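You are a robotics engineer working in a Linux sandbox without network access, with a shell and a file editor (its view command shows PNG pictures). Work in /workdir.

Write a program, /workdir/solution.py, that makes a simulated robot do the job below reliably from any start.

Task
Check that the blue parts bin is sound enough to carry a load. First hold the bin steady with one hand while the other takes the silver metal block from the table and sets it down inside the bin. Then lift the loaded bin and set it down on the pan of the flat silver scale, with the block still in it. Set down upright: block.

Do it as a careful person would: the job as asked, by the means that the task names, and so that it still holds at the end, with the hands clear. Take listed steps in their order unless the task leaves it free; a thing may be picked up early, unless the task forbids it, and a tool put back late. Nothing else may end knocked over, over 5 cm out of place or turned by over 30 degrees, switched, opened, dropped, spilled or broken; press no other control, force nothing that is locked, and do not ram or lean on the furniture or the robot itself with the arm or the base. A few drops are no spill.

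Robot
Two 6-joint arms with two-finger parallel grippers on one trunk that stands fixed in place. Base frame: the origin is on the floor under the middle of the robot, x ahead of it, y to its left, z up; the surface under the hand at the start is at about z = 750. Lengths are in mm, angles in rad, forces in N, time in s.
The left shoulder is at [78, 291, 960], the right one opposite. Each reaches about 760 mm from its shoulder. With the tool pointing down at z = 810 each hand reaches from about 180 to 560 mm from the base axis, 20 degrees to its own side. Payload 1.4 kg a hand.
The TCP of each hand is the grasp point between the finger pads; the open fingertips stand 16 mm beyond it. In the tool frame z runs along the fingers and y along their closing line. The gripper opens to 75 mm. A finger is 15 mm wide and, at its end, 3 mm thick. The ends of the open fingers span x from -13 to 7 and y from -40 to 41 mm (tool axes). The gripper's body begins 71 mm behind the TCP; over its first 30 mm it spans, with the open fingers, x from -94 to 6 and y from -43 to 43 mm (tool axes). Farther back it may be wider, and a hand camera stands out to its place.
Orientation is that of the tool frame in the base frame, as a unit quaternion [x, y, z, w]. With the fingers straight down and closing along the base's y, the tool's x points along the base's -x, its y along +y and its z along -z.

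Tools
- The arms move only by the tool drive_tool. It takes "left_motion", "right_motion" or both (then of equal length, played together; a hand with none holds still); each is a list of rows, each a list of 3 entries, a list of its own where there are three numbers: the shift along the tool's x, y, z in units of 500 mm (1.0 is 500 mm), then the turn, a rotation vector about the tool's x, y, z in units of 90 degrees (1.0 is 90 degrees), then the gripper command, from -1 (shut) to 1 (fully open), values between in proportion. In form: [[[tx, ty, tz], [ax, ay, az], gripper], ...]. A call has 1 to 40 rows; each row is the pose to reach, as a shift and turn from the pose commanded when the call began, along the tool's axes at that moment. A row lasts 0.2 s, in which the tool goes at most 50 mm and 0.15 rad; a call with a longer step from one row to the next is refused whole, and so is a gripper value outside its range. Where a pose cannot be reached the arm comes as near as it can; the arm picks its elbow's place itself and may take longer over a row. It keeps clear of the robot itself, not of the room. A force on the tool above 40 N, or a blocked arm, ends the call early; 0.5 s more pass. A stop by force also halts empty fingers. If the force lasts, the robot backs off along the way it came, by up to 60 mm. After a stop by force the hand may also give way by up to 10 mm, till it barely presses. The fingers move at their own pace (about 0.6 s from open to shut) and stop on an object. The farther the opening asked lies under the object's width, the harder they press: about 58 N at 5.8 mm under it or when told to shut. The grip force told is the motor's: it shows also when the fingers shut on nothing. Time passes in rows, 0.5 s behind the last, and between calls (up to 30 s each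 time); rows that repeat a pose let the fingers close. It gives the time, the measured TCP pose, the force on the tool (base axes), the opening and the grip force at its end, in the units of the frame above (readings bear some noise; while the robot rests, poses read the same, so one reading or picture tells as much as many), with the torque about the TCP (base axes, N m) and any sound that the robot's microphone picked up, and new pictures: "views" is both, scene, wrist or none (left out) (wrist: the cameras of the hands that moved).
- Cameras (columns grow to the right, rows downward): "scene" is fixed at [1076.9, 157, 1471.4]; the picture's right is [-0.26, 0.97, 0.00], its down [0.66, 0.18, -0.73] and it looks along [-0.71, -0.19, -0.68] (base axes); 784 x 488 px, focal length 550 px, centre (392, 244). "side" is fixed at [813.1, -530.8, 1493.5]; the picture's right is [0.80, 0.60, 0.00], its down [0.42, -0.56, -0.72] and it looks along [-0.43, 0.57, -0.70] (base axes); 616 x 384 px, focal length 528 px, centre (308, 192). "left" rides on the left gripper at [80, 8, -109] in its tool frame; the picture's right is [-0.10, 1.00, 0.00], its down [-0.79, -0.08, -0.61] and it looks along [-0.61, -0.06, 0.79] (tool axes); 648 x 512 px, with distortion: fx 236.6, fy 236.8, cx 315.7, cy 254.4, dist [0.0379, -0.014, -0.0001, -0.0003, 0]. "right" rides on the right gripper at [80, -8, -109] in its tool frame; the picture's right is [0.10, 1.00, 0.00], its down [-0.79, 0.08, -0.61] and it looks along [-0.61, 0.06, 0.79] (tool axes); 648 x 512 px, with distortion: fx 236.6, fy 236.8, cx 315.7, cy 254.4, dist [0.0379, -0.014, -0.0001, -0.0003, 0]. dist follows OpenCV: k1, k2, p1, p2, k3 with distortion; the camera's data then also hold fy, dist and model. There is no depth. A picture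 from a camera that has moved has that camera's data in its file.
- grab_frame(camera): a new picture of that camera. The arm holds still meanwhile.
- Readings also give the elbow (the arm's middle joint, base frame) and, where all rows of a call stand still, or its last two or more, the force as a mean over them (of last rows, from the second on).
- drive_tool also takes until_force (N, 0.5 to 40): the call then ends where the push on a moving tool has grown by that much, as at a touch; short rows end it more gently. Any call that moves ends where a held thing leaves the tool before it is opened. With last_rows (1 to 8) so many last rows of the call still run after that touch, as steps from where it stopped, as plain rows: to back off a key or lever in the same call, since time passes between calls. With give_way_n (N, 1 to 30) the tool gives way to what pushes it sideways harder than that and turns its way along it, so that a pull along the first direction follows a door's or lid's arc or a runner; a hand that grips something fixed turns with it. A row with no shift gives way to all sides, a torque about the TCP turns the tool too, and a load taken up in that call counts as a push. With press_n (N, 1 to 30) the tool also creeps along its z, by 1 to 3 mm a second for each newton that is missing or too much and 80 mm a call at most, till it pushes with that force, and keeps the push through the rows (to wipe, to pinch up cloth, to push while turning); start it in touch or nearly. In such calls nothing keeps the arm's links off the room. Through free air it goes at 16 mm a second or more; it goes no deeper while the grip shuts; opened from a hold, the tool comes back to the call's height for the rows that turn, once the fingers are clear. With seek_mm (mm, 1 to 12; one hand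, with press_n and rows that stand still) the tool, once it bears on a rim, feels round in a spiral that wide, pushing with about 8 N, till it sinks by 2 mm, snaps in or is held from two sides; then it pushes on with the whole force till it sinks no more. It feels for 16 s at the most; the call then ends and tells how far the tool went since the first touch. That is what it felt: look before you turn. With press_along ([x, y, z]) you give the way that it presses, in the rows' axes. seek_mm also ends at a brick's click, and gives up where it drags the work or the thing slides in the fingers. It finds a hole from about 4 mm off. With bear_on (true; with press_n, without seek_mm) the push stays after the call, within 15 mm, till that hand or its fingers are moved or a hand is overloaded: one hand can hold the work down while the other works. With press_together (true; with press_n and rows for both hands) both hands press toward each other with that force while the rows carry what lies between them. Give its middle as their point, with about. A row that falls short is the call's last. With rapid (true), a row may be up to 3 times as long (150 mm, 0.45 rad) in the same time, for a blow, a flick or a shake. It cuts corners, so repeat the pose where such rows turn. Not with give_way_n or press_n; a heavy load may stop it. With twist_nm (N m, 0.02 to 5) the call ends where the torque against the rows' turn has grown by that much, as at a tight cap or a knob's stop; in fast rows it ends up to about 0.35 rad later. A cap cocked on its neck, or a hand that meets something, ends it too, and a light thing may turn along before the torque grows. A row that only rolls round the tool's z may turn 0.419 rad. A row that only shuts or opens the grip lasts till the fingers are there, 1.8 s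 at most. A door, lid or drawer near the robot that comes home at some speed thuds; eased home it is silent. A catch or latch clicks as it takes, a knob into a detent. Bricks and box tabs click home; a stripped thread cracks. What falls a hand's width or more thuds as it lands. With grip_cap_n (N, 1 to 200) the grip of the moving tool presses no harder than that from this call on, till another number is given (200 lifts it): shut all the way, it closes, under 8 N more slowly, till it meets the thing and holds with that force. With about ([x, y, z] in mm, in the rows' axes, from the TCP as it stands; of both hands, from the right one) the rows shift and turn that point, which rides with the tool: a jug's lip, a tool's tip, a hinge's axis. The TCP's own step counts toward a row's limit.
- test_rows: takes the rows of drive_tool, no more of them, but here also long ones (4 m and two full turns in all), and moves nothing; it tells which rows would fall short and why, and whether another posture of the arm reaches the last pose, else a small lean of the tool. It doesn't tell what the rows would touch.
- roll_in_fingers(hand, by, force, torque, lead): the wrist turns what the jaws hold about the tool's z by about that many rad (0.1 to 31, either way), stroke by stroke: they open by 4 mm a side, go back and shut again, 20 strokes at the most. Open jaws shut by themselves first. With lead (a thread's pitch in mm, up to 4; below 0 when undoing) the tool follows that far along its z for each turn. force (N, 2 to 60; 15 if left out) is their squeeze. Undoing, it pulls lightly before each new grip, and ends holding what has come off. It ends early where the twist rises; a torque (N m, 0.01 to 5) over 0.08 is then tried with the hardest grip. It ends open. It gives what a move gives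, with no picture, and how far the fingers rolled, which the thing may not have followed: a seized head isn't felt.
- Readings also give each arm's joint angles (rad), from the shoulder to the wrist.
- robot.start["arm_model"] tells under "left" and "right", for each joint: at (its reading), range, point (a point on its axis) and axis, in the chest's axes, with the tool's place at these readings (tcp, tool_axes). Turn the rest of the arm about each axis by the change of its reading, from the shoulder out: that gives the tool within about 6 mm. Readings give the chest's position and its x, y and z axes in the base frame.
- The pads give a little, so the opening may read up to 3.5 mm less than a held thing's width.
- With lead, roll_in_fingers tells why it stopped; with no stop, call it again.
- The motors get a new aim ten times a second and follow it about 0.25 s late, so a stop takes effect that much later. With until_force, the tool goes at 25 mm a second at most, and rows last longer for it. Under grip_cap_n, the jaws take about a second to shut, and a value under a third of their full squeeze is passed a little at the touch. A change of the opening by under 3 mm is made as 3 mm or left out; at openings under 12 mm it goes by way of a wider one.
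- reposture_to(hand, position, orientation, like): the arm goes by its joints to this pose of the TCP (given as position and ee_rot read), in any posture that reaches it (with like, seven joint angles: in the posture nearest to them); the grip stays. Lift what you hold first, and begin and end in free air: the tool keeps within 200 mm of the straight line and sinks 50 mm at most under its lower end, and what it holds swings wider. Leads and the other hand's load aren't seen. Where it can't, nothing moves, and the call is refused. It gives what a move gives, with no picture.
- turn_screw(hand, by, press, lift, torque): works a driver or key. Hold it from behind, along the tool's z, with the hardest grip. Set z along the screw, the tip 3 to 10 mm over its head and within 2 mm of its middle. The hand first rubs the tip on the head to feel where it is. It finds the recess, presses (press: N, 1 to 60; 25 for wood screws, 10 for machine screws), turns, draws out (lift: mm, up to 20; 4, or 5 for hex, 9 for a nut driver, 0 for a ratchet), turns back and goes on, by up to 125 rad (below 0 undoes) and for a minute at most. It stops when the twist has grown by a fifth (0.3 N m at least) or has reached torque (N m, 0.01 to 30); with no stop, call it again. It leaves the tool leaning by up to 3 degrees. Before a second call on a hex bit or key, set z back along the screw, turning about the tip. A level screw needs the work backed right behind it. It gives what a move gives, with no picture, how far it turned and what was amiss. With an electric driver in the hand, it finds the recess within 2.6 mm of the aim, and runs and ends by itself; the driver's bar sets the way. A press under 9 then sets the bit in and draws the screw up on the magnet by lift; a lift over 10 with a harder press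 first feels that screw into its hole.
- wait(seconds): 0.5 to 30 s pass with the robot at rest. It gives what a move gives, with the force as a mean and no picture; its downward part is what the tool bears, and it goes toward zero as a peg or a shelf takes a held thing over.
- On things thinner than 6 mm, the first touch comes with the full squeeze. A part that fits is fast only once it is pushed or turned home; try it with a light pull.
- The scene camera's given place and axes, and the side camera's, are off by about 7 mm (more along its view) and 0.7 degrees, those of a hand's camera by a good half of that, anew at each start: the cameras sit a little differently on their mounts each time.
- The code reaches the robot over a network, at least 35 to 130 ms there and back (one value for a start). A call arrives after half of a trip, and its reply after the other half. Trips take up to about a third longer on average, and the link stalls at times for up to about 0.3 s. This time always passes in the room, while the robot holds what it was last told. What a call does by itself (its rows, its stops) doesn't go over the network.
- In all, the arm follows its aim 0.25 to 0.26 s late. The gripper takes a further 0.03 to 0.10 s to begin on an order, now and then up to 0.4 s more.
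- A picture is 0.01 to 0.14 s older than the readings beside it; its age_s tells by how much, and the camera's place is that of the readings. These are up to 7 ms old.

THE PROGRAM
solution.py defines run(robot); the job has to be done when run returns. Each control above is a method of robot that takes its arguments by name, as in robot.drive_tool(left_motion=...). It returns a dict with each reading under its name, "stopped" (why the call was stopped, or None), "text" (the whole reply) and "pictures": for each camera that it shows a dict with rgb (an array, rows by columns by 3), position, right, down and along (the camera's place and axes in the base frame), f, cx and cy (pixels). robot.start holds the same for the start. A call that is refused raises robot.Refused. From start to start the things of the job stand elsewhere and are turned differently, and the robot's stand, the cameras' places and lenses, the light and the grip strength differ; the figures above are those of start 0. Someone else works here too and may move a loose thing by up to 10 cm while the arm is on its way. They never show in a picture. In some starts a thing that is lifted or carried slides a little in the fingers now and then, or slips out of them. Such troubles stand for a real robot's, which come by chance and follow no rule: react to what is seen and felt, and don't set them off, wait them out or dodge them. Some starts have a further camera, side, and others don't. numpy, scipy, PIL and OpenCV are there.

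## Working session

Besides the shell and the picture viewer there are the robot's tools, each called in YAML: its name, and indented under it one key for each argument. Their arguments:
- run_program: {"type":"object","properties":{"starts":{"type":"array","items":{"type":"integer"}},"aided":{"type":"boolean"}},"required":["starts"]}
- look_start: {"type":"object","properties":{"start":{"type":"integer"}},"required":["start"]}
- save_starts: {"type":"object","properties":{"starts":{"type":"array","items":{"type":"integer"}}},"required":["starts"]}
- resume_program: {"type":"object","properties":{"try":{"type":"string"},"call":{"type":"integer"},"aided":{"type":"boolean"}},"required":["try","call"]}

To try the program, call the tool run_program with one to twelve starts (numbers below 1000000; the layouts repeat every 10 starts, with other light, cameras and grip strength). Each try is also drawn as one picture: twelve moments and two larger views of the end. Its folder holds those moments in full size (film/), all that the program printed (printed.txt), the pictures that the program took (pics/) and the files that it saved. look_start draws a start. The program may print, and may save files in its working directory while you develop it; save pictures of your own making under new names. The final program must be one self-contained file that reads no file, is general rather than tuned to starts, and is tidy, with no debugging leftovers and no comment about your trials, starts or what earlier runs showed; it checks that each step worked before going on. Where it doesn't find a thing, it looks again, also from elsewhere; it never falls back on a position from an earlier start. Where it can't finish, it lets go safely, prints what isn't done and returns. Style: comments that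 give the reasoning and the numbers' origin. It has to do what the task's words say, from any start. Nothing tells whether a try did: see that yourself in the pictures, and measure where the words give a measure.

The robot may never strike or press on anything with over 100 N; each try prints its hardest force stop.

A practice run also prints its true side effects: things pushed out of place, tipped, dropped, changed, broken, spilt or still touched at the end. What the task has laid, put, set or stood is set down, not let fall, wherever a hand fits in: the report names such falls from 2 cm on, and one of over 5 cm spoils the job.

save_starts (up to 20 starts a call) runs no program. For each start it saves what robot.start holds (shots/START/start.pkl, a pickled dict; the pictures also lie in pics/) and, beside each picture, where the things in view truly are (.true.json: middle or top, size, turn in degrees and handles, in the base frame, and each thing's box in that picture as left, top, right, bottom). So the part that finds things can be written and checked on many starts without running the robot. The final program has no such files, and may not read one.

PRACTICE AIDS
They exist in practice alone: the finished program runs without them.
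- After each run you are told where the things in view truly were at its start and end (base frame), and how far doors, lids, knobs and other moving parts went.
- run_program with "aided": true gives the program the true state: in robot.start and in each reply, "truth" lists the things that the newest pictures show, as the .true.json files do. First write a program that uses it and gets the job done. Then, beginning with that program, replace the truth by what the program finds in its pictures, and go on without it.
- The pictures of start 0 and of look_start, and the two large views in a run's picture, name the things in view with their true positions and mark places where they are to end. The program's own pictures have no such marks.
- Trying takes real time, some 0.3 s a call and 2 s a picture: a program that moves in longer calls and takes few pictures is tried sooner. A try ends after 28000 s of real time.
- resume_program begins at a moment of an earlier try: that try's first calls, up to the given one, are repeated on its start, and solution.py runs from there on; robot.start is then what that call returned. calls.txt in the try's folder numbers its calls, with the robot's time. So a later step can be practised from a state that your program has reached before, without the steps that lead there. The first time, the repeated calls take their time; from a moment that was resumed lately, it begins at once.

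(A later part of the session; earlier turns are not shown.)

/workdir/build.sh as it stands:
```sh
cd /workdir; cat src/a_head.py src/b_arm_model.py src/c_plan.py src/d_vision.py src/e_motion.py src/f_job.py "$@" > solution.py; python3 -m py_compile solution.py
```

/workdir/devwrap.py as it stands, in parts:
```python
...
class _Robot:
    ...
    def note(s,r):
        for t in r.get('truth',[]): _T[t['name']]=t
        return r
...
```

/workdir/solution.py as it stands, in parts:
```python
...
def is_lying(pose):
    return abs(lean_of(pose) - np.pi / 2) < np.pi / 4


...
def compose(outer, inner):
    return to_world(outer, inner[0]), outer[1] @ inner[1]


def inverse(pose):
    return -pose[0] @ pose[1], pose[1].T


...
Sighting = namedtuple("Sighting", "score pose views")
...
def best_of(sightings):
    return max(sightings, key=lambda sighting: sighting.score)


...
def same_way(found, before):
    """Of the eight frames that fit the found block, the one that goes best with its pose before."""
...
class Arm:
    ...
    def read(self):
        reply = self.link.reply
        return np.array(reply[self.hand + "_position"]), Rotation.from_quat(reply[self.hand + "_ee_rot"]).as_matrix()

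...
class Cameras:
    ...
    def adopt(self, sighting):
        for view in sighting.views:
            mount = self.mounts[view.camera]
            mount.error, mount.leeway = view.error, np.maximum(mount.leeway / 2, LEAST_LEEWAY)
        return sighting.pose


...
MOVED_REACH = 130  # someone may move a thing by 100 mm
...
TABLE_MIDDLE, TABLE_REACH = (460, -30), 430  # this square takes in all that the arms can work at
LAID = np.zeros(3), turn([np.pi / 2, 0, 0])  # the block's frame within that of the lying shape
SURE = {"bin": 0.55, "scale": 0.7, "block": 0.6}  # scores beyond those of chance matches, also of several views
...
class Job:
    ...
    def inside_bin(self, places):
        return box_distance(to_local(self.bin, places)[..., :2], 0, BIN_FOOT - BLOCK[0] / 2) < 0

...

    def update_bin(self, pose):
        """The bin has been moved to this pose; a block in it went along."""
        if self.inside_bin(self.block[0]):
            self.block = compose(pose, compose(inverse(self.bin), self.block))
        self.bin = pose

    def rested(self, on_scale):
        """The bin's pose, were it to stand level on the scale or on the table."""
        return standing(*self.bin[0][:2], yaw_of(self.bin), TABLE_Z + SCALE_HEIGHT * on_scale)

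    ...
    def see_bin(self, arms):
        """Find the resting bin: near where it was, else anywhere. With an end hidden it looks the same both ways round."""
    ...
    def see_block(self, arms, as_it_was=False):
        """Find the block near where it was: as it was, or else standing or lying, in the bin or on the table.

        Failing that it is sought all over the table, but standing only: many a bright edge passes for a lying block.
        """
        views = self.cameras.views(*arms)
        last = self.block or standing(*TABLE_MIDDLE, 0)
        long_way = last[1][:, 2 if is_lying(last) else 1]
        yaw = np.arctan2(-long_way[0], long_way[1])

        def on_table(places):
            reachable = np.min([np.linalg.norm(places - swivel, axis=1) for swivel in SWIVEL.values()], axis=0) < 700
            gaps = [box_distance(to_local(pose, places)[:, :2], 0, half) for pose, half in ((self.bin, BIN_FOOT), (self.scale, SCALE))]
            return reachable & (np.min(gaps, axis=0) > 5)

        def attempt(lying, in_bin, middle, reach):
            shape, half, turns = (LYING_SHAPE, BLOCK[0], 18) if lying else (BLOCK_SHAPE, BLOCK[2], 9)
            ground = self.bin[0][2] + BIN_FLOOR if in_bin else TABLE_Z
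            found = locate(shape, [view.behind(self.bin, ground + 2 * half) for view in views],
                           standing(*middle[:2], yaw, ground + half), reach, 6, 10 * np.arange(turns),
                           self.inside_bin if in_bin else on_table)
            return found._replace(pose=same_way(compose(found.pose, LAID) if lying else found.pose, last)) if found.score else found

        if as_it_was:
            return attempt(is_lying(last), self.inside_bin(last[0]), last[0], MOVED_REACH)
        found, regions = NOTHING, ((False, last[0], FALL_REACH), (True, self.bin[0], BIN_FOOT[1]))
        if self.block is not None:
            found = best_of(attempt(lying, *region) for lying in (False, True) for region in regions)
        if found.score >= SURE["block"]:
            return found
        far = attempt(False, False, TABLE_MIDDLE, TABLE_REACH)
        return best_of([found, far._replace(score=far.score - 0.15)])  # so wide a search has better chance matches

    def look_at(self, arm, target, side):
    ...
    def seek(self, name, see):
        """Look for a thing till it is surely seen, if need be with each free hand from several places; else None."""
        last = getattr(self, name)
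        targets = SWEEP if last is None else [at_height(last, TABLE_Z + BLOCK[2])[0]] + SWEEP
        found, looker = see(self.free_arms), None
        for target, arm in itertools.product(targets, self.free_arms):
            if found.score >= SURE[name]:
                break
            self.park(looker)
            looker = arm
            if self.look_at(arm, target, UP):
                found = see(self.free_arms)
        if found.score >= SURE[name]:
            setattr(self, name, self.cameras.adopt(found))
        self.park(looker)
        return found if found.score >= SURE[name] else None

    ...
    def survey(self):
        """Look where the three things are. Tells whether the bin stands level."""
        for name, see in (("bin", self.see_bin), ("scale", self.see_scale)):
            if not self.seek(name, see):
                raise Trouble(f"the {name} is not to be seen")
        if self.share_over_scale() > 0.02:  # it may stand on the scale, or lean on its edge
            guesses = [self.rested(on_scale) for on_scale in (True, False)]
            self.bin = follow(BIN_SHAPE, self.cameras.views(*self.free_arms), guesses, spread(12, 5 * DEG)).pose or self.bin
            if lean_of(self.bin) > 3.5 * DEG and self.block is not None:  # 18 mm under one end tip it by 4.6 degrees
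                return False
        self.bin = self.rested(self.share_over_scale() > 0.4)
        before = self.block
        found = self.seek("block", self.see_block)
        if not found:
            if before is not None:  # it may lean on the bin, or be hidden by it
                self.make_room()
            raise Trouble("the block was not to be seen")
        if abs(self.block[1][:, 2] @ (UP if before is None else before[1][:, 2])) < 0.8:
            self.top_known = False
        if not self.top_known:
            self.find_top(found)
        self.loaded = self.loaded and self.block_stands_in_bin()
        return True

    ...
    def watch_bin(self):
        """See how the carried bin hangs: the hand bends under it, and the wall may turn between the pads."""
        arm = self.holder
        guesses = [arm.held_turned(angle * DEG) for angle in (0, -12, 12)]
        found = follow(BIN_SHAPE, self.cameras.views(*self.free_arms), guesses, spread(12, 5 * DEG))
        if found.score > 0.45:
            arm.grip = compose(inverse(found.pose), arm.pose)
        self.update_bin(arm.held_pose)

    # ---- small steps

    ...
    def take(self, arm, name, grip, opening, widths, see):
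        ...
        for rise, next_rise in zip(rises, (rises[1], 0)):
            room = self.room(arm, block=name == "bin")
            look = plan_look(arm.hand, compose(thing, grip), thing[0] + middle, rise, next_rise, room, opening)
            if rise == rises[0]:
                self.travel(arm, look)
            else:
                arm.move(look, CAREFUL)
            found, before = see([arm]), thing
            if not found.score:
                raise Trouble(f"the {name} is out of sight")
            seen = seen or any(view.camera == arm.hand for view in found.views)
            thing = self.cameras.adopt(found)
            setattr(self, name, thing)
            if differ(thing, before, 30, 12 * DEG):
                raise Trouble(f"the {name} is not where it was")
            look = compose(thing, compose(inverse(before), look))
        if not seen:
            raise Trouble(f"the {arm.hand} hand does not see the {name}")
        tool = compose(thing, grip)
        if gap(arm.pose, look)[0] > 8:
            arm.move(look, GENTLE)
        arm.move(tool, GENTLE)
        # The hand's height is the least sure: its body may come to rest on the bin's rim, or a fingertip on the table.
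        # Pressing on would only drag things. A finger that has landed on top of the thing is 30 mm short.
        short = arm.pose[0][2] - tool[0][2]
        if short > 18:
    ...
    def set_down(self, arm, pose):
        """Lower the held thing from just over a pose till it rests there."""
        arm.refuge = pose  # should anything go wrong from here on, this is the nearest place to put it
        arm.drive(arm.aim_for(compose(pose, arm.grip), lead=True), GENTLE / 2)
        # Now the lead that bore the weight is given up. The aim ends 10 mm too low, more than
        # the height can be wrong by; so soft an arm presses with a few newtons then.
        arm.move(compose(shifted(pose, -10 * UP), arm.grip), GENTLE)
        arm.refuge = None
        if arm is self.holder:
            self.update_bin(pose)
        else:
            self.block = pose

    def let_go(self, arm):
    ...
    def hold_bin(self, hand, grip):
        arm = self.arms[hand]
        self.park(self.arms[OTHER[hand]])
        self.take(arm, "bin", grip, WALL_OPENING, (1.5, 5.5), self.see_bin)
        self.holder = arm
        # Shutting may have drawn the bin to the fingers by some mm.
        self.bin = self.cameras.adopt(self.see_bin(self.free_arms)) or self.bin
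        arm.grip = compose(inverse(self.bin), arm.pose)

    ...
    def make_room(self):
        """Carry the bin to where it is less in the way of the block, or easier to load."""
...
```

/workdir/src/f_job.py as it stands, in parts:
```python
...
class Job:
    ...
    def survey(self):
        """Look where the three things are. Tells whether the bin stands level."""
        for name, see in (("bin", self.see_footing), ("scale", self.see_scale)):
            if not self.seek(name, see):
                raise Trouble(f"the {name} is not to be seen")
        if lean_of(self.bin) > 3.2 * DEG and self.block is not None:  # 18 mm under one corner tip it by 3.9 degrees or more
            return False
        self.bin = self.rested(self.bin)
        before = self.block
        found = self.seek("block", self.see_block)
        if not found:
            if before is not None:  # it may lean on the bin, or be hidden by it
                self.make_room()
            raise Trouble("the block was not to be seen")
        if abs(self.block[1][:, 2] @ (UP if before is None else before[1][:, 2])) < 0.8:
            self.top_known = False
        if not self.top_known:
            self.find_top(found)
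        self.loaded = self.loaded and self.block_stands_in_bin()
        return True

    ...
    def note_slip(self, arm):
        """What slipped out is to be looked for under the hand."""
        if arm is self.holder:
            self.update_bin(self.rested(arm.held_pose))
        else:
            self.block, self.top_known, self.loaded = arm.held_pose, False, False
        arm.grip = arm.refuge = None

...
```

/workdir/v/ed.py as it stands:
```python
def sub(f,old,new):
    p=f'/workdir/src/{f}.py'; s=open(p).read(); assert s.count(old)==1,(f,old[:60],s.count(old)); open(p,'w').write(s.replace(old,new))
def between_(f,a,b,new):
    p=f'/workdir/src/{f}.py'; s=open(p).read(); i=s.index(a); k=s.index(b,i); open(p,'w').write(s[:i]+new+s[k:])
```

```bash
cd /workdir && cat > v/e9.py <<'EOF'
from ed import *
between_('f_job','    def update_bin(self, pose):','    def rested(','''    def note(self, name, pose):
        """The bin, the block or the scale is now at this pose; a block in the bin has gone along with it."""
        if name == "bin" and self.block is not None and self.inside_bin(self.block[0]):
            self.block = compose(pose, compose(inverse(self.bin), self.block))
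        setattr(self, name, pose)

''')
sub('f_job','''            return found._replace(pose=same_way(compose(found.pose, LAID) if lying else found.pose, last)) if found.score else found

        if as_it_was:
            return attempt(is_lying(last), self.inside_bin(last[0]), last[0], MOVED_REACH)
''','''            if not found.score:
                return found
            # A better match is asked of a wide search, and of a block that has toppled or changed places with no fall known.
            unlikely = reach == TABLE_REACH or self.top_known and (lying, in_bin) != was
            pose = same_way(compose(found.pose, LAID) if lying else found.pose, last)
            return Sighting(found.score - 0.15 * unlikely, pose, found.views)

        if as_it_was:
            return attempt(*was, last[0], MOVED_REACH)
''')
sub('f_job','''        if found.score >= SURE["block"]:
            return found
        far = attempt(False, False, TABLE_MIDDLE, TABLE_REACH)
        return best_of([found, far._replace(score=far.score - 0.15)])  # so wide a search has better chance matches
''','''        if found.score >= SURE["block"]:
            return found
        return best_of([found, attempt(False, False, TABLE_MIDDLE, TABLE_REACH)])
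''')
sub('f_job','''        long_way = last[1][:, 2 if is_lying(last) else 1]
''','''        was = is_lying(last), self.inside_bin(last[0])
        long_way = last[1][:, 2 if is_lying(last) else 1]
''')
sub('f_job','setattr(self, name, self.cameras.adopt(found))','self.note(name, self.cameras.adopt(found))')
sub('f_job','''        self.bin = self.rested(self.bin)
''','''        self.note("bin", self.rested(self.bin))
''')
sub('f_job','''            if before is not None:  # it may lean on the bin, or be hidden by it
                self.make_room()
''','''            if before is not None:  # it may have toppled, and lean on the bin or be hidden by it
                self.top_known = False
                self.make_room()
''')
sub('f_job','''        self.update_bin(arm.held_pose)

    # ---- small''','''        self.note("bin", arm.held_pose)

    # ---- small''')
sub('f_job','''            setattr(self, name, thing)
            if differ''','''            self.note(name, thing)
            if differ''')
sub('f_job','''        if arm is self.holder:
            self.update_bin(pose)
        else:
            self.block = pose
''','''        self.note("bin" if arm is self.holder else "block", pose)
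''')
sub('f_job','''        self.bin = self.cameras.adopt(self.see_bin(self.free_arms)) or self.bin
''','''        self.note("bin", self.cameras.adopt(self.see_bin(self.free_arms)) or self.bin)
''')
sub('f_job','self.update_bin(self.rested(arm.held_pose))','self.note("bin", self.rested(arm.held_pose))')
EOF
cd v && python3 e9.py && cd .. && grep -n "update_bin" src/*.py; echo "FAULT=()" > v/fault.py; sh build.sh devwrap.py v/fault.py; python3 -c "import ast;ast.parse(open('solution.py').read())"; python3 -m pyflakes solution.py 2>&1 | head
```

```text
python3.13: No module named pyflakes
```

run_program:
  starts: [49,50,51,52,53,54,55,56]
  aided: true

```text
start 49: the program ran to its end; ended at 214 s after 205 calls; force stops 0; side effects: none; picture: runs/021_start49/film.png
truly, at the start (base frame, mm): blue parts bin middle [474.0, 4.0, 812.0], turned -132.0 degrees; short test block middle [313.0, -159.0, 787.0], turned -174.0 degrees; cover bin top [474.0, 4.0, 754.0], turned -132.0 degrees; parts scale pan top [677.0, 143.0, 768.0], turned -135.0 degrees; usb stick middle [316.0, -340.0, 754.0], turned -65.0 degrees; speed dial middle [488.0, -350.0, 804.0], turned to 70.0 degrees (shut 0.0, open 70.0); probe button middle [517.0, -319.0, 798.0], slid to -0.0 (shut 0.0, open 3.0); down button middle [538.0, -293.0, 798.0], slid to -0.0 (shut 0.0, open 3.0); parts scale tare button middle [565.0, 178.0, 769.0], slid to -0.0 (shut 0.0, open 2.0); power switch middle [573.0, -264.0, 798.0], turned to 20.0 degrees (shut 0.0, open 20.0); cycle button middle [539.0, -337.0, 798.0], slid to -0.0 (shut 0.0, open 3.0); up button middle [560.0, -311.0, 798.0], slid to -0.0 (shut 0.0, open 3.0); jog box middle [558.0, -330.0, 773.0], turned -129.0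 degrees; emergency stop middle [534.0, -387.0, 815.0], slid to 0.0 (shut 0.0, open 7.0); parts scale middle [665.0, 156.0, 759.0], turned -135.0 degrees
truly, at the end (base frame, mm): blue parts bin middle [685.0, 144.0, 830.0], turned -163.0 degrees; short test block middle [739.0, 99.0, 809.0], turned 106.0 degrees; cover bin top [685.0, 144.0, 772.0], turned -163.0 degrees; parts scale pan top [677.0, 143.0, 768.0], turned -135.0 degrees; speed dial middle [488.0, -350.0, 804.0], turned to 70.0 degrees (shut 0.0, open 70.0); usb stick middle [316.0, -340.0, 754.0], turned -65.0 degrees; probe button middle [517.0, -319.0, 798.0], slid to -0.0 (shut 0.0, open 3.0); emergency stop middle [534.0, -387.0, 815.0], slid to 0.0 (shut 0.0, open 7.0); down button middle [538.0, -293.0, 798.0], slid to -0.0 (shut 0.0, open 3.0); cycle button middle [539.0, -337.0, 798.0], slid to -0.0 (shut 0.0, open 3.0); up button middle [560.0, -311.0, 798.0], slid to -0.0 (shut 0.0, open 3.0); jog box middle [558.0, -330.0, 773.0], turned -129.0 degrees; power switch middle [573.0, -264.0, 798.0], turned to 20.0 degrees (shut 0.0, open 20.0); parts scale tare button middle [565.0, 178.0, 769.0], slid to -0.0 (shut 0.0, open 2.0); parts scale middle [665.0, 156.0, 759.0], turned -135.0 degrees
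truly, parts that move: speed dial turns from 0 (shut) to 70 (open) degrees: 70 at the start, 70 to 70 on the way, 70 at the end; probe button slides from 0 (shut) to 3 (open) mm: -0 at the start, -0 to -0 on the way, -0 at the end; down button slides from 0 (shut) to 3 (open) mm: -0 at the start, -0 to -0 on the way, -0 at the end; parts scale tare button slides from 0 (shut) to 2 (open) mm: -0 at the start, -0 to -0 on the way, -0 at the end; power switch turns from 0 (shut) to 20 (open) degrees: 20 at the start, 20 to 20 on the way, 20 at the end; cycle button slides from 0 (shut) to 3 (open) mm: -0 at the start, -0 to -0 on the way, -0 at the end; up button slides from 0 (shut) to 3 (open) mm: -0 at the start, -0 to -0 on the way, -0 at the end; emergency stop slides from 0 (shut) to 7 (open) mm: 0 at the start, 0 to 0 on the way, 0 at the end
Trouble: it slipped out of the left hand.
Trouble: it slipped out of the left hand.
Trouble: it slipped out of the left hand.
Done: the bin stands on the scale's pan with the block upright in it.

start 50: the program ran to its end; ended at 109 s after 103 calls; force stops 0; side effects: none; picture: runs/021_start50/film.png
truly, at the start (base frame, mm): blue parts bin middle [491.0, -40.0, 812.0], turned -103.0 degrees; short test block middle [273.0, -114.0, 787.0], turned 56.0 degrees; cover bin top [491.0, -40.0, 754.0], turned -103.0 degrees; parts scale pan top [677.0, 143.0, 768.0], turned -135.0 degrees; usb stick middle [316.0, -340.0, 754.0], turned -65.0 degrees; speed dial middle [488.0, -350.0, 804.0], turned to 70.0 degrees (shut 0.0, open 70.0); probe button middle [517.0, -319.0, 798.0], slid to -0.0 (shut 0.0, open 3.0); down button middle [538.0, -293.0, 798.0], slid to -0.0 (shut 0.0, open 3.0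); parts scale tare button middle [565.0, 178.0, 769.0], slid to -0.0 (shut 0.0, open 2.0); power switch middle [573.0, -264.0, 798.0], turned to 20.0 degrees (shut 0.0, open 20.0); cycle button middle [539.0, -337.0, 798.0], slid to -0.0 (shut 0.0, open 3.0); up button middle [560.0, -311.0, 798.0], slid to -0.0 (shut 0.0, open 3.0); jog box middle [558.0, -330.0, 773.0], turned -129.0 degrees; emergency stop middle [534.0, -387.0, 815.0], slid to 0.0 (shut 0.0, open 7.0); parts scale middle [665.0, 156.0, 759.0], turned -135.0 degrees
truly, at the end (base frame, mm): blue parts bin middle [681.0, 136.0, 830.0], turned -45.0 degrees; short test block middle [704.0, 139.0, 809.0], turned 103.0 degrees; speed dial middle [488.0, -350.0, 804.0], turned to 70.0 degrees (shut 0.0, open 70.0); usb stick middle [316.0, -340.0, 754.0], turned -65.0 degrees; probe button middle [517.0, -319.0, 798.0], slid to -0.0 (shut 0.0, open 3.0); emergency stop middle [534.0, -387.0, 815.0], slid to 0.0 (shut 0.0, open 7.0); down button middle [538.0, -293.0, 798.0], slid to -0.0 (shut 0.0, open 3.0); cycle button middle [539.0, -337.0, 798.0], slid to -0.0 (shut 0.0, open 3.0); up button middle [560.0, -311.0, 798.0], slid to -0.0 (shut 0.0, open 3.0); jog box middle [558.0, -330.0, 773.0], turned -129.0 degrees; power switch middle [573.0, -264.0, 798.0], turned to 20.0 degrees (shut 0.0, open 20.0); parts scale tare button middle [565.0, 178.0, 769.0], slid to -0.0 (shut 0.0, open 2.0); parts scale middle [665.0, 156.0, 759.0], turned -135.0 degrees
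truly, parts that move: speed dial turns from 0 (shut) to 70 (open) degrees: 70 at the start, 70 to 70 on the way, 70 at the end; probe button slides from 0 (shut) to 3 (open) mm: -0 at the start, -0 to -0 on the way, -0 at the end; down button slides from 0 (shut) to 3 (open) mm: -0 at the start, -0 to -0 on the way, -0 at the end; parts scale tare button slides from 0 (shut) to 2 (open) mm: -0 at the start, -0 to -0 on the way, -0 at the end; power switch turns from 0 (shut) to 20 (open) degrees: 20 at the start, 20 to 20 on the way, 20 at the end; cycle button slides from 0 (shut) to 3 (open) mm: -0 at the start, -0 to -0 on the way, -0 at the end; up button slides from 0 (shut) to 3 (open) mm: -0 at the start, -0 to -0 on the way, -0 at the end; emergency stop slides from 0 (shut) to 7 (open) mm: 0 at the start, 0 to 0 on the way, 0 at the end
Done: the bin stands on the scale's pan with the block upright in it.

start 51: the program ran to its end; ended at 115 s after 104 calls; force stops 0; side effects: none; picture: runs/021_start51/film.png
truly, at the start (base frame, mm): blue parts bin middle [523.0, 33.0, 812.0], turned 21.0 degrees; short test block middle [269.0, -54.0, 787.0], turned -87.0 degrees; cover bin top [523.0, 33.0, 754.0], turned 21.0 degrees; parts scale pan top [677.0, 214.0, 768.0], turned -135.0 degrees; usb stick middle [316.0, -269.0, 754.0], turned -65.0 degrees; parts scale tare button middle [565.0, 248.0, 769.0], slid to -0.0 (shut 0.0, open 2.0); speed dial middle [488.0, -279.0, 804.0], turned to 70.0 degrees (shut 0.0, open 70.0); probe button middle [517.0, -248.0, 798.0], slid to -0.0 (shut 0.0, open 3.0); down button middle [538.0, -223.0, 798.0], slid to -0.0 (shut 0.0, open 3.0); power switch middle [573.0, -194.0, 798.0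], turned to 20.0 degrees (shut 0.0, open 20.0); cycle button middle [539.0, -267.0, 798.0], slid to -0.0 (shut 0.0, open 3.0); up button middle [560.0, -241.0, 798.0], slid to -0.0 (shut 0.0, open 3.0); jog box middle [558.0, -260.0, 773.0], turned -129.0 degrees; emergency stop middle [534.0, -317.0, 815.0], slid to 0.0 (shut 0.0, open 7.0); parts scale middle [665.0, 226.0, 759.0], turned -135.0 degrees
truly, at the end (base frame, mm): blue parts bin middle [694.0, 223.0, 830.0], turned 21.0 degrees; short test block middle [721.0, 167.0, 809.0], turned -158.0 degrees; cover bin top [694.0, 223.0, 772.0], turned 21.0 degrees; parts scale pan top [677.0, 214.0, 768.0], turned -135.0 degrees; speed dial middle [488.0, -279.0, 804.0], turned to 70.0 degrees (shut 0.0, open 70.0); usb stick middle [316.0, -269.0, 754.0], turned -65.0 degrees; emergency stop middle [534.0, -317.0, 815.0], slid to 0.0 (shut 0.0, open 7.0); probe button middle [517.0, -248.0, 798.0], slid to -0.0 (shut 0.0, open 3.0); cycle button middle [539.0, -267.0, 798.0], slid to -0.0 (shut 0.0, open 3.0); down button middle [538.0, -223.0, 798.0], slid to -0.0 (shut 0.0, open 3.0); up button middle [560.0, -241.0, 798.0], slid to -0.0 (shut 0.0, open 3.0); jog box middle [558.0, -260.0, 773.0], turned -129.0 degrees; parts scale tare button middle [565.0, 248.0, 769.0], slid to -0.0 (shut 0.0, open 2.0); power switch middle [573.0, -194.0, 798.0], turned to 20.0 degrees (shut 0.0, open 20.0); parts scale middle [665.0, 226.0, 759.0], turned -135.0 degrees
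truly, parts that move: parts scale tare button slides from 0 (shut) to 2 (open) mm: -0 at the start, -0 to -0 on the way, -0 at the end; speed dial turns from 0 (shut) to 70 (open) degrees: 70 at the start, 70 to 70 on the way, 70 at the end; probe button slides from 0 (shut) to 3 (open) mm: -0 at the start, -0 to -0 on the way, -0 at the end; down button slides from 0 (shut) to 3 (open) mm: -0 at the start, -0 to -0 on the way, -0 at the end; power switch turns from 0 (shut) to 20 (open) degrees: 20 at the start, 20 to 20 on the way, 20 at the end; cycle button slides from 0 (shut) to 3 (open) mm: -0 at the start, -0 to -0 on the way, -0 at the end; up button slides from 0 (shut) to 3 (open) mm: -0 at the start, -0 to -0 on the way, -0 at the end; emergency stop slides from 0 (shut) to 7 (open) mm: 0 at the start, 0 to 0 on the way, 0 at the end
Done: the bin stands on the scale's pan with the block upright in it.

start 52: the program ran to its end; ended at 111 s after 105 calls; force stops 0; side effects: none; picture: runs/021_start52/film.png
truly, at the start (base frame, mm): blue parts bin middle [557.0, -27.0, 812.0], turned 28.0 degrees; short test block middle [474.0, -175.0, 787.0], turned -11.0 degrees; cover bin top [557.0, -27.0, 754.0], turned 28.0 degrees; parts scale pan top [713.0, 108.0, 768.0], turned -135.0 degrees; usb stick middle [352.0, -375.0, 754.0], turned -65.0 degrees; speed dial middle [523.0, -385.0, 804.0], turned to 70.0 degrees (shut 0.0, open 70.0); probe button middle [552.0, -354.0, 798.0], slid to -0.0 (shut 0.0, open 3.0); down button middle [573.0, -329.0, 798.0], slid to -0.0 (shut 0.0, open 3.0); power switch middle [609.0, -299.0, 798.0], turned to 20.0 degrees (shut 0.0, open 20.0); cycle button middle [575.0, -372.0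, 798.0], slid to -0.0 (shut 0.0, open 3.0); up button middle [595.0, -347.0, 798.0], slid to -0.0 (shut 0.0, open 3.0); jog box middle [593.0, -366.0, 773.0], turned -129.0 degrees; parts scale tare button middle [600.0, 142.0, 769.0], slid to -0.0 (shut 0.0, open 2.0); emergency stop middle [569.0, -423.0, 815.0], slid to 0.0 (shut 0.0, open 7.0)
truly, at the end (base frame, mm): blue parts bin middle [734.0, 126.0, 830.0], turned 29.0 degrees; short test block middle [758.0, 91.0, 809.0], turned 30.0 degrees; cover bin top [734.0, 126.0, 772.0], turned 29.0 degrees; parts scale pan top [713.0, 108.0, 768.0], turned -135.0 degrees; usb stick middle [352.0, -375.0, 754.0], turned -65.0 degrees; speed dial middle [523.0, -385.0, 804.0], turned to 70.0 degrees (shut 0.0, open 70.0); probe button middle [552.0, -354.0, 798.0], slid to -0.0 (shut 0.0, open 3.0); down button middle [573.0, -329.0, 798.0], slid to -0.0 (shut 0.0, open 3.0); emergency stop middle [569.0, -423.0, 815.0], slid to 0.0 (shut 0.0, open 7.0); cycle button middle [575.0, -372.0, 798.0], slid to -0.0 (shut 0.0, open 3.0); up button middle [595.0, -347.0, 798.0], slid to -0.0 (shut 0.0, open 3.0); power switch middle [609.0, -299.0, 798.0], turned to 20.0 degrees (shut 0.0, open 20.0); jog box middle [593.0, -366.0, 773.0], turned -129.0 degrees; parts scale tare button middle [600.0, 142.0, 769.0], slid to -0.0 (shut 0.0, open 2.0)
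truly, parts that move: speed dial turns from 0 (shut) to 70 (open) degrees: 70 at the start, 70 to 70 on the way, 70 at the end; probe button slides from 0 (shut) to 3 (open) mm: -0 at the start, -0 to -0 on the way, -0 at the end; down button slides from 0 (shut) to 3 (open) mm: -0 at the start, -0 to -0 on the way, -0 at the end; power switch turns from 0 (shut) to 20 (open) degrees: 20 at the start, 20 to 20 on the way, 20 at the end; cycle button slides from 0 (shut) to 3 (open) mm: -0 at the start, -0 to -0 on the way, -0 at the end; up button slides from 0 (shut) to 3 (open) mm: -0 at the start, -0 to -0 on the way, -0 at the end; parts scale tare button slides from 0 (shut) to 2 (open) mm: -0 at the start, -0 to -0 on the way, -0 at the end; emergency stop slides from 0 (shut) to 7 (open) mm: 0 at the start, 0 to 0 on the way, 0 at the end
Done: the bin stands on the scale's pan with the block upright in it.

start 53: the program ran to its end; ended at 127 s after 116 calls; force stops 0; side effects: none; picture: runs/021_start53/film.png
truly, at the start (base frame, mm): blue parts bin middle [413.0, -61.0, 812.0], turned -160.0 degrees; short test block middle [228.0, -272.0, 787.0], turned 118.0 degrees; cover bin top [413.0, -61.0, 754.0], turned -160.0 degrees; parts scale pan top [677.0, 72.0, 768.0], turned -135.0 degrees; usb stick middle [316.0, -411.0, 754.0], turned -65.0 degrees; down button middle [538.0, -364.0, 798.0], slid to -0.0 (shut 0.0, open 3.0); speed dial middle [488.0, -421.0, 804.0], turned to 70.0 degrees (shut 0.0, open 70.0); probe button middle [517.0, -390.0, 798.0], slid to -0.0 (shut 0.0, open 3.0); power switch middle [573.0, -335.0, 798.0], turned to 20.0 degrees (shut 0.0, open 20.0); up button middle [560.0, -382.0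, 798.0], slid to -0.0 (shut 0.0, open 3.0); cycle button middle [539.0, -408.0, 798.0], slid to -0.0 (shut 0.0, open 3.0); jog box middle [558.0, -401.0, 773.0], turned -129.0 degrees; emergency stop middle [534.0, -458.0, 815.0], slid to 0.0 (shut 0.0, open 7.0); parts scale tare button middle [565.0, 107.0, 769.0], slid to -0.0 (shut 0.0, open 2.0); parts scale middle [665.0, 85.0, 759.0], turned -135.0 degrees
truly, at the end (base frame, mm): blue parts bin middle [687.0, 78.0, 830.0], turned -169.0 degrees; short test block middle [678.0, 34.0, 809.0], turned -123.0 degrees; cover bin top [687.0, 78.0, 772.0], turned -169.0 degrees; parts scale pan top [677.0, 72.0, 768.0], turned -135.0 degrees; usb stick middle [316.0, -411.0, 754.0], turned -65.0 degrees; speed dial middle [488.0, -421.0, 804.0], turned to 70.0 degrees (shut 0.0, open 70.0); probe button middle [517.0, -390.0, 798.0], slid to -0.0 (shut 0.0, open 3.0); down button middle [538.0, -364.0, 798.0], slid to -0.0 (shut 0.0, open 3.0); cycle button middle [539.0, -408.0, 798.0], slid to -0.0 (shut 0.0, open 3.0); up button middle [560.0, -382.0, 798.0], slid to -0.0 (shut 0.0, open 3.0); emergency stop middle [534.0, -458.0, 815.0], slid to 0.0 (shut 0.0, open 7.0); power switch middle [573.0, -335.0, 798.0], turned to 20.0 degrees (shut 0.0, open 20.0); jog box middle [558.0, -401.0, 773.0], turned -129.0 degrees; parts scale tare button middle [565.0, 107.0, 769.0], slid to -0.0 (shut 0.0, open 2.0)
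truly, parts that move: down button slides from 0 (shut) to 3 (open) mm: -0 at the start, -0 to -0 on the way, -0 at the end; speed dial turns from 0 (shut) to 70 (open) degrees: 70 at the start, 70 to 70 on the way, 70 at the end; probe button slides from 0 (shut) to 3 (open) mm: -0 at the start, -0 to -0 on the way, -0 at the end; power switch turns from 0 (shut) to 20 (open) degrees: 20 at the start, 20 to 20 on the way, 20 at the end; up button slides from 0 (shut) to 3 (open) mm: -0 at the start, -0 to -0 on the way, -0 at the end; cycle button slides from 0 (shut) to 3 (open) mm: -0 at the start, -0 to -0 on the way, -0 at the end; emergency stop slides from 0 (shut) to 7 (open) mm: 0 at the start, 0 to 0 on the way, 0 at the end; parts scale tare button slides from 0 (shut) to 2 (open) mm: -0 at the start, -0 to -0 on the way, -0 at the end
Done: the bin stands on the scale's pan with the block upright in it.

start 54: the program ran to its end; ended at 123 s after 104 calls; force stops 0; side effects: none; picture: runs/021_start54/film.png
truly, at the start (base frame, mm): blue parts bin middle [491.0, -57.0, 812.0], turned 77.0 degrees; short test block middle [359.0, -187.0, 787.0], turned -56.0 degrees; cover bin top [491.0, -57.0, 754.0], turned 77.0 degrees; parts scale pan top [677.0, 143.0, 768.0], turned -135.0 degrees; usb stick middle [316.0, -340.0, 754.0], turned -65.0 degrees; speed dial middle [488.0, -350.0, 804.0], turned to 70.0 degrees (shut 0.0, open 70.0); probe button middle [517.0, -319.0, 798.0], slid to -0.0 (shut 0.0, open 3.0); down button middle [538.0, -293.0, 798.0], slid to -0.0 (shut 0.0, open 3.0); power switch middle [573.0, -264.0, 798.0], turned to 20.0 degrees (shut 0.0, open 20.0); cycle button middle [539.0, -337.0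, 798.0], slid to -0.0 (shut 0.0, open 3.0); up button middle [560.0, -312.0, 798.0], slid to -0.0 (shut 0.0, open 3.0); emergency stop middle [534.0, -387.0, 815.0], slid to 0.0 (shut 0.0, open 7.0); jog box middle [558.0, -330.0, 773.0], turned -129.0 degrees; parts scale tare button middle [565.0, 177.0, 769.0], slid to -0.0 (shut 0.0, open 2.0)
truly, at the end (base frame, mm): blue parts bin middle [687.0, 134.0, 830.0], turned 134.0 degrees; short test block middle [719.0, 164.0, 809.0], turned 120.0 degrees; parts scale pan top [677.0, 143.0, 768.0], turned -135.0 degrees; usb stick middle [316.0, -340.0, 754.0], turned -65.0 degrees; speed dial middle [488.0, -350.0, 804.0], turned to 70.0 degrees (shut 0.0, open 70.0); probe button middle [517.0, -319.0, 798.0], slid to -0.0 (shut 0.0, open 3.0); emergency stop middle [534.0, -387.0, 815.0], slid to 0.0 (shut 0.0, open 7.0); cycle button middle [539.0, -337.0, 798.0], slid to -0.0 (shut 0.0, open 3.0); down button middle [538.0, -293.0, 798.0], slid to -0.0 (shut 0.0, open 3.0); up button middle [560.0, -312.0, 798.0], slid to -0.0 (shut 0.0, open 3.0); jog box middle [558.0, -330.0, 773.0], turned -129.0 degrees; power switch middle [573.0, -264.0, 798.0], turned to 20.0 degrees (shut 0.0, open 20.0); parts scale tare button middle [565.0, 177.0, 769.0], slid to -0.0 (shut 0.0, open 2.0); parts scale middle [665.0, 156.0, 759.0], turned -135.0 degrees
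truly, parts that move: speed dial turns from 0 (shut) to 70 (open) degrees: 70 at the start, 70 to 70 on the way, 70 at the end; probe button slides from 0 (shut) to 3 (open) mm: -0 at the start, -0 to -0 on the way, -0 at the end; down button slides from 0 (shut) to 3 (open) mm: -0 at the start, -0 to -0 on the way, -0 at the end; power switch turns from 0 (shut) to 20 (open) degrees: 20 at the start, 20 to 20 on the way, 20 at the end; cycle button slides from 0 (shut) to 3 (open) mm: -0 at the start, -0 to -0 on the way, -0 at the end; up button slides from 0 (shut) to 3 (open) mm: -0 at the start, -0 to -0 on the way, -0 at the end; emergency stop slides from 0 (shut) to 7 (open) mm: 0 at the start, 0 to 0 on the way, 0 at the end; parts scale tare button slides from 0 (shut) to 2 (open) mm: -0 at the start, -0 to -0 on the way, -0 at the end
Done: the bin stands on the scale's pan with the block upright in it.

start 55: the program ran to its end; ended at 114 s after 109 calls; force stops 0; side effects: none; picture: runs/021_start55/film.png
truly, at the start (base frame, mm): blue parts bin middle [438.0, -13.0, 812.0], turned -115.0 degrees; short test block middle [259.0, -96.0, 787.0], turned -86.0 degrees; cover bin top [438.0, -13.0, 754.0], turned -115.0 degrees; parts scale pan top [677.0, 143.0, 768.0], turned -135.0 degrees; usb stick middle [316.0, -340.0, 754.0], turned -65.0 degrees; speed dial middle [488.0, -350.0, 804.0], turned to 70.0 degrees (shut 0.0, open 70.0); parts scale tare button middle [565.0, 178.0, 769.0], slid to -0.0 (shut 0.0, open 2.0); probe button middle [517.0, -319.0, 798.0], slid to -0.0 (shut 0.0, open 3.0); down button middle [538.0, -293.0, 798.0], slid to -0.0 (shut 0.0, open 3.0); power switch middle [573.0, -264.0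, 798.0], turned to 20.0 degrees (shut 0.0, open 20.0); cycle button middle [539.0, -337.0, 798.0], slid to -0.0 (shut 0.0, open 3.0); up button middle [560.0, -311.0, 798.0], slid to -0.0 (shut 0.0, open 3.0); jog box middle [558.0, -330.0, 773.0], turned -129.0 degrees; emergency stop middle [534.0, -387.0, 815.0], slid to 0.0 (shut 0.0, open 7.0); parts scale middle [665.0, 156.0, 759.0], turned -135.0 degrees
truly, at the end (base frame, mm): blue parts bin middle [687.0, 138.0, 830.0], turned -48.0 degrees; short test block middle [701.0, 151.0, 809.0], turned -77.0 degrees; cover bin top [687.0, 138.0, 772.0], turned -48.0 degrees; parts scale pan top [677.0, 143.0, 768.0], turned -135.0 degrees; usb stick middle [316.0, -340.0, 754.0], turned -65.0 degrees; speed dial middle [488.0, -350.0, 804.0], turned to 70.0 degrees (shut 0.0, open 70.0); probe button middle [517.0, -319.0, 798.0], slid to -0.0 (shut 0.0, open 3.0); emergency stop middle [534.0, -387.0, 815.0], slid to 0.0 (shut 0.0, open 7.0); down button middle [538.0, -293.0, 798.0], slid to -0.0 (shut 0.0, open 3.0); cycle button middle [539.0, -337.0, 798.0], slid to -0.0 (shut 0.0, open 3.0); up button middle [560.0, -311.0, 798.0], slid to -0.0 (shut 0.0, open 3.0); jog box middle [558.0, -330.0, 773.0], turned -129.0 degrees; power switch middle [573.0, -264.0, 798.0], turned to 20.0 degrees (shut 0.0, open 20.0); parts scale tare button middle [565.0, 178.0, 769.0], slid to -0.0 (shut 0.0, open 2.0); parts scale middle [665.0, 156.0, 759.0], turned -135.0 degrees
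truly, parts that move: speed dial turns from 0 (shut) to 70 (open) degrees: 70 at the start, 70 to 70 on the way, 70 at the end; parts scale tare button slides from 0 (shut) to 2 (open) mm: -0 at the start, -0 to -0 on the way, -0 at the end; probe button slides from 0 (shut) to 3 (open) mm: -0 at the start, -0 to -0 on the way, -0 at the end; down button slides from 0 (shut) to 3 (open) mm: -0 at the start, -0 to -0 on the way, -0 at the end; power switch turns from 0 (shut) to 20 (open) degrees: 20 at the start, 20 to 20 on the way, 20 at the end; cycle button slides from 0 (shut) to 3 (open) mm: -0 at the start, -0 to -0 on the way, -0 at the end; up button slides from 0 (shut) to 3 (open) mm: -0 at the start, -0 to -0 on the way, -0 at the end; emergency stop slides from 0 (shut) to 7 (open) mm: 0 at the start, 0 to 0 on the way, 0 at the end
Done: the bin stands on the scale's pan with the block upright in it.

start 56: the program ran to its end; ended at 130 s after 120 calls; force stops 0; side effects: none; picture: runs/021_start56/film.png
truly, at the start (base frame, mm): blue parts bin middle [467.0, 5.0, 812.0], turned 36.0 degrees; short test block middle [269.0, -102.0, 787.0], turned -166.0 degrees; cover bin top [467.0, 5.0, 754.0], turned 36.0 degrees; parts scale pan top [677.0, 143.0, 768.0], turned -135.0 degrees; usb stick middle [316.0, -340.0, 754.0], turned -65.0 degrees; parts scale tare button middle [565.0, 177.0, 769.0], slid to -0.0 (shut 0.0, open 2.0); down button middle [538.0, -293.0, 798.0], slid to -0.0 (shut 0.0, open 3.0); probe button middle [517.0, -319.0, 798.0], slid to -0.0 (shut 0.0, open 3.0); speed dial middle [488.0, -350.0, 804.0], turned to 70.0 degrees (shut 0.0, open 70.0); power switch middle [573.0, -264.0, 798.0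], turned to 20.0 degrees (shut 0.0, open 20.0); up button middle [560.0, -312.0, 798.0], slid to -0.0 (shut 0.0, open 3.0); cycle button middle [539.0, -337.0, 798.0], slid to -0.0 (shut 0.0, open 3.0); jog box middle [558.0, -330.0, 773.0], turned -129.0 degrees; emergency stop middle [534.0, -387.0, 815.0], slid to 0.0 (shut 0.0, open 7.0); parts scale middle [665.0, 156.0, 759.0], turned -135.0 degrees
truly, at the end (base frame, mm): blue parts bin middle [683.0, 128.0, 830.0], turned 133.0 degrees; short test block middle [725.0, 148.0, 809.0], turned -152.0 degrees; usb stick middle [316.0, -340.0, 754.0], turned -65.0 degrees; speed dial middle [488.0, -350.0, 804.0], turned to 70.0 degrees (shut 0.0, open 70.0); probe button middle [517.0, -319.0, 798.0], slid to -0.0 (shut 0.0, open 3.0); emergency stop middle [534.0, -387.0, 815.0], slid to 0.0 (shut 0.0, open 7.0); down button middle [538.0, -293.0, 798.0], slid to -0.0 (shut 0.0, open 3.0); cycle button middle [539.0, -337.0, 798.0], slid to -0.0 (shut 0.0, open 3.0); up button middle [560.0, -312.0, 798.0], slid to -0.0 (shut 0.0, open 3.0); jog box middle [558.0, -330.0, 773.0], turned -129.0 degrees; power switch middle [573.0, -264.0, 798.0], turned to 20.0 degrees (shut 0.0, open 20.0); parts scale tare button middle [565.0, 177.0, 769.0], slid to -0.0 (shut 0.0, open 2.0); parts scale middle [665.0, 156.0, 759.0], turned -135.0 degrees
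truly, parts that move: parts scale tare button slides from 0 (shut) to 2 (open) mm: -0 at the start, -0 to -0 on the way, -0 at the end; down button slides from 0 (shut) to 3 (open) mm: -0 at the start, -0 to -0 on the way, -0 at the end; probe button slides from 0 (shut) to 3 (open) mm: -0 at the start, -0 to -0 on the way, -0 at the end; speed dial turns from 0 (shut) to 70 (open) degrees: 70 at the start, 70 to 70 on the way, 70 at the end; power switch turns from 0 (shut) to 20 (open) degrees: 20 at the start, 20 to 20 on the way, 20 at the end; up button slides from 0 (shut) to 3 (open) mm: -0 at the start, -0 to -0 on the way, -0 at the end; cycle button slides from 0 (shut) to 3 (open) mm: -0 at the start, -0 to -0 on the way, -0 at the end; emergency stop slides from 0 (shut) to 7 (open) mm: 0 at the start, 0 to 0 on the way, 0 at the end
Done: the bin stands on the scale's pan with the block upright in it.
```

View /workdir/runs/021_start49/film.png

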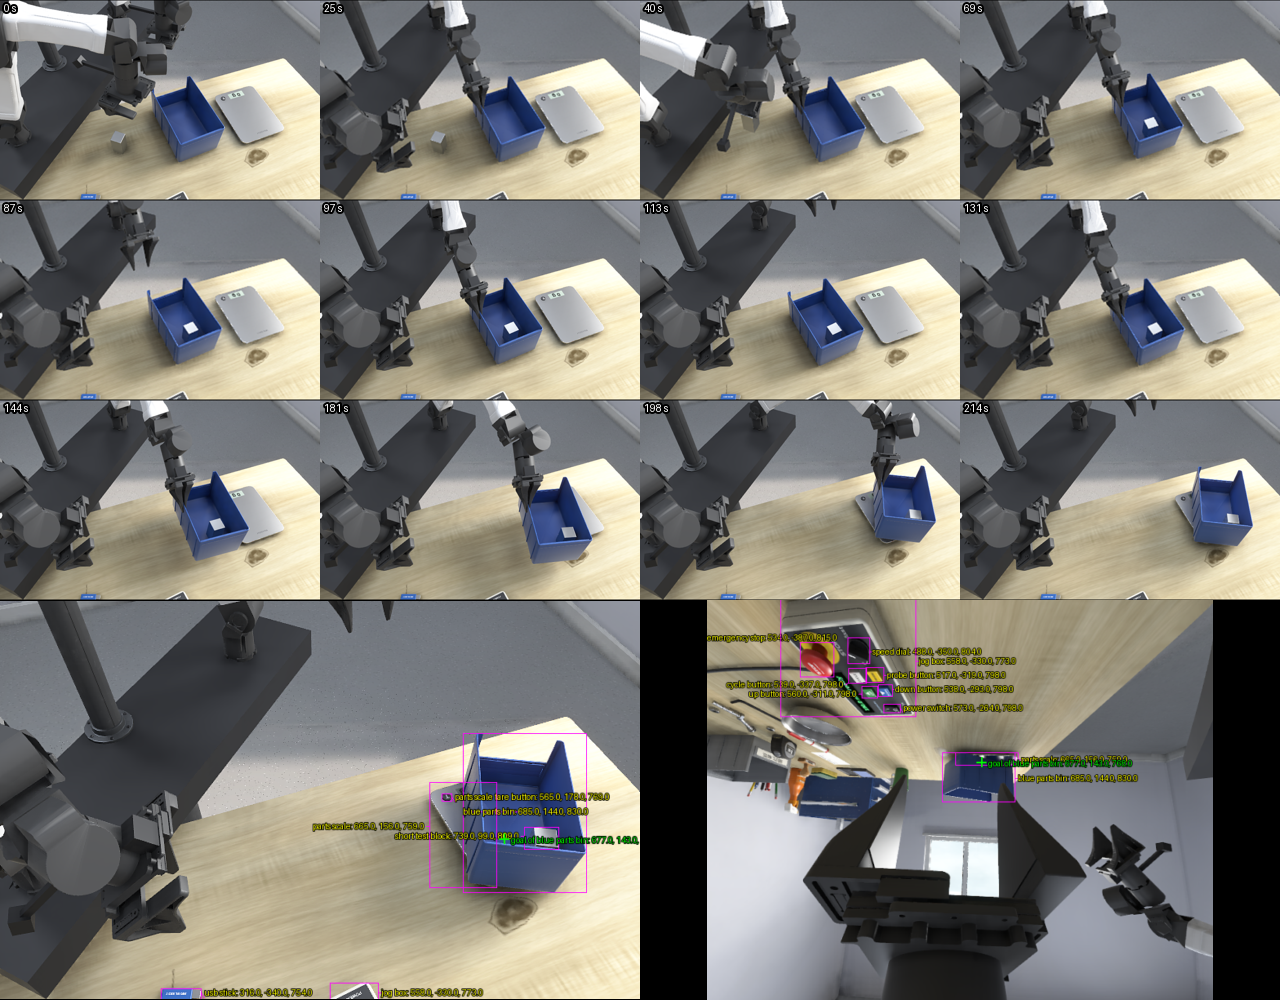

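```bash
cd /workdir && grep -v "see_scale" runs/021_start49/log.txt | cut -c1-130; grep -l "SND\|STOP\|BUG" runs/021_*/log.txt
```

```text
0 0s see_bin 1.95 (473 8 813 y-133 t0) [474 4 812 y-132 t0] sc si le[1,0,-4,-2,-3,2] ri[-7,-1,-2,-1,1,-2]
0 0s see_footing 1.95 (473 8 813 y-133 t0) [474 4 812 y-132 t0] sc si le[1,0,-4,-2,-3,2] ri[-7,-1,-2,-1,1,-2]
0 0s see_block 1.51 (311 -155 787 y5 t0) [313 -159 787 y-174 t0] sc si le[2,-1,-4,-2,-4,2] ri[-6,-3,1,-1,1,-1]
5 15s see_bin 1.70 (473 8 812 y-133 t0) [474 4 812 y-132 t0] sc si le[-8,-2,4,-3,-3,1]
9 18s see_bin 1.29 (473 8 812 y-133 t0) [474 4 812 y-132 t0] sc si le[-9,-3,10,-3,-2,1]
12 25s take bin left open 2.8 grip [ 73.7 -33.5 100.5] 57
15 25s see_bin 1.37 (475 9 812 y-133 t0) [477 4 813 y-132 t0] sc si ri[-8,-6,7,1,3,-1]
19 29s see_block 1.07 (310 -154 788 y6 t0) [313 -159 787 y-174 t0] si ri[-4,-6,1,1,3,0]
23 32s see_block 0.68 (309 -153 788 y4 t0) [313 -159 787 y-174 t0] ri[-4,-5,-2,0,3,0]
25 36s take block right open 35.7 grip [ 1.5  0.9 28.3] 35
28 41s watch_block 0.48 (311 -156 939 y5 t2) [313 -161 936 y-176 t1] grip [-1.3  2.5 25.5] 35
30 46s watch_block 0.71 (505 -22 935 y-42 t1) [506 -27 927 y138 t2] grip [-0.7  2.7 25. ] 35
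30 46s watch_rim 0.80 (503 -22 928 y-42 t1) [506 -27 927 y138 t2]
34 53s set_down (507 -21 791 y-43 t0) held (510 -18 791 y-43 t1) F [2.9, 2.3, 4.2]
41 63s see_bin 1.35 (476 8 812 y-133 t0) [478 4 813 y-133 t0] sc si ri[-7,0,-11,3,2,0]
41 63s see_footing 1.35 (476 8 812 y-133 t0) [478 4 813 y-133 t0] sc si ri[-7,0,-11,3,2,0]
41 63s see_block 0.99 (513 -20 791 y-44 t0) [514 -23 792 y137 t0] sc si
51 74s watch_bin 0.89 (467 8 834 y-133 t3) [468 4 832 y-133 t4] blk [503 -24 810 y137 t4]
  STOP(rep) stopped (left hand): the held thing left the tool; the commanded pose is now the measured one
## Trouble: it slipped out of the left hand.
58 80s see_bin 1.98 (467 -4 812 y-131 t0) [468 -7 812 y-130 t0] sc si le[-2,6,5,-1,-4,2] ri[-8,3,-6,2,2,-1]
58 80s see_footing 1.98 (467 -4 812 y-131 t0) [468 -7 812 y-130 t0] sc si le[-2,6,5,-1,-4,2] ri[-8,3,-6,2,2,-1]
58 80s see_block 1.24 (509 -30 791 y-39 t0) [510 -33 791 y141 t0] sc si le[-1,6,5,-1,-4,2]
62 87s see_bin 1.68 (467 -3 812 y-131 t0) [468 -7 812 y-130 t0] sc si le[-8,-2,4,-3,-3,1]
66 90s see_bin 1.20 (467 -3 812 y-131 t0) [468 -7 812 y-130 t0] sc si le[-9,-3,9,-3,-2,1]
69 97s take bin left open 2.8 grip [ 72.7 -21.5 101.4] 58
72 97s see_bin 1.31 (469 -2 812 y-131 t0) [470 -6 813 y-131 t0] sc si ri[-9,3,-7,2,2,-1]
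82 106s watch_bin 0.88 (465 -3 835 y-132 t2) [465 -8 833 y-132 t3] blk [506 -35 812 y140 t3]
  STOP(rep) stopped (left hand): the held thing left the tool; the commanded pose is now the measured one
## Trouble: it slipped out of the left hand.
89 113s see_bin 1.97 (473 -5 812 y-130 t0) [473 -10 812 y-129 t0] sc si le[-2,6,5,0,-4,2] ri[-8,3,-7,2,2,-1]
89 113s see_footing 1.97 (473 -5 812 y-130 t0) [473 -10 812 y-129 t0] sc si le[-2,6,5,0,-4,2] ri[-8,3,-7,2,2,-1]
89 113s see_block 1.10 (521 -27 791 y-37 t0) [521 -31 791 y143 t0] sc si
93 119s see_bin 1.69 (473 -5 812 y-130 t0) [473 -10 812 y-129 t0] sc si le[-7,-2,5,-3,-2,1]
97 123s see_bin 1.17 (473 -5 812 y-129 t0) [473 -10 812 y-129 t0] sc si le[-9,-2,10,-4,-2,1]
101 131s take bin left open 2.8 grip [ 73.1 -17.9 101.6] 58
104 131s see_bin 1.34 (475 -4 812 y-130 t0) [475 -9 813 y-129 t0] sc si ri[-8,3,-8,2,2,-1]
112 138s watch_bin 0.89 (473 -4 855 y-131 t2) [473 -9 855 y-130 t2] blk [519 -32 832 y142 t2]
121 144s watch_bin 0.87 (542 13 864 y-139 t1) [541 9 864 y-139 t1] blk [585 -20 842 y133 t1]
  STOP(rep) stopped (left hand): the held thing left the tool; the commanded pose is now the measured one
## Trouble: it slipped out of the left hand.
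129 151s see_bin 2.14 (538 17 813 y-134 t0) [538 13 812 y-134 t0] sc si le[1,7,1,-1,-3,2] ri[-7,2,-7,2,2,-1]
129 151s see_footing 2.14 (538 17 813 y-134 t0) [538 13 812 y-134 t0] sc si le[1,7,1,-1,-3,2] ri[-7,2,-7,2,2,-1]
129 151s see_block 0.76 (607 2 791 y-46 t0) [607 -1 791 y135 t0] sc si
133 157s see_bin 1.72 (538 18 812 y-135 t0) [538 13 812 y-134 t0] sc si le[-4,1,5,-3,-3,1]
137 160s see_bin 1.28 (539 18 812 y-134 t0) [538 13 812 y-134 t0] sc si le[-6,0,10,-3,-2,1]
140 168s take bin left open 2.8 grip [ 71.7 -21.6 101.9] 58
143 168s see_bin 1.38 (542 19 813 y-135 t0) [541 14 813 y-134 t1] sc si ri[-8,2,-9,2,2,-1]
152 175s watch_bin 0.86 (541 14 861 y-135 t2) [540 10 860 y-135 t2] blk [608 -6 837 y134 t2]
161 181s watch_bin 0.87 (616 27 865 y-149 t0) [614 23 865 y-149 t1] blk [677 -9 843 y120 t1]
169 186s watch_bin 0.84 (647 46 864 y-160 t1) [646 42 863 y-159 t1] blk [702 0 842 y110 t1]
176 190s watch_bin 0.77 (692 72 864 y-163 t1) [691 68 864 y-163 t0] blk [744 22 842 y106 t0]
185 196s watch_bin 0.75 (691 150 867 y-163 t1) [689 147 866 y-163 t0] blk [743 100 846 y106 t0]
190 198s watch_bin 0.80 (688 150 853 y-163 t0) [685 146 853 y-163 t1] blk [739 100 832 y106 t1]
196 201s watch_bin 0.78 (689 150 847 y-163 t0) [687 146 846 y-163 t0] blk [740 100 826 y106 t0]
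198 206s set_down (689 148 768 y-163 t0) held (685 150 766 y-163 t1) F [-0.9, 0.7, 3.8]
205 214s see_bin 1.70 (687 149 830 y-163 t0) [685 144 830 y-163 t0] sc si le[-5,5,11,0,-3,2] ri[-9,1,-9,2,2,-1]
205 214s see_footing 1.70 (687 149 830 y-163 t0) [685 144 830 y-163 t0] sc si le[-5,5,11,0,-3,2] ri[-8,2,-9,2,2,-1]
205 214s see_block 0.94 (741 102 809 y-74 t0) [739 99 809 y106 t0] sc si
## Done: the bin stands on the scale's pan with the block upright in it.
runs/021_start49/log.txt
```

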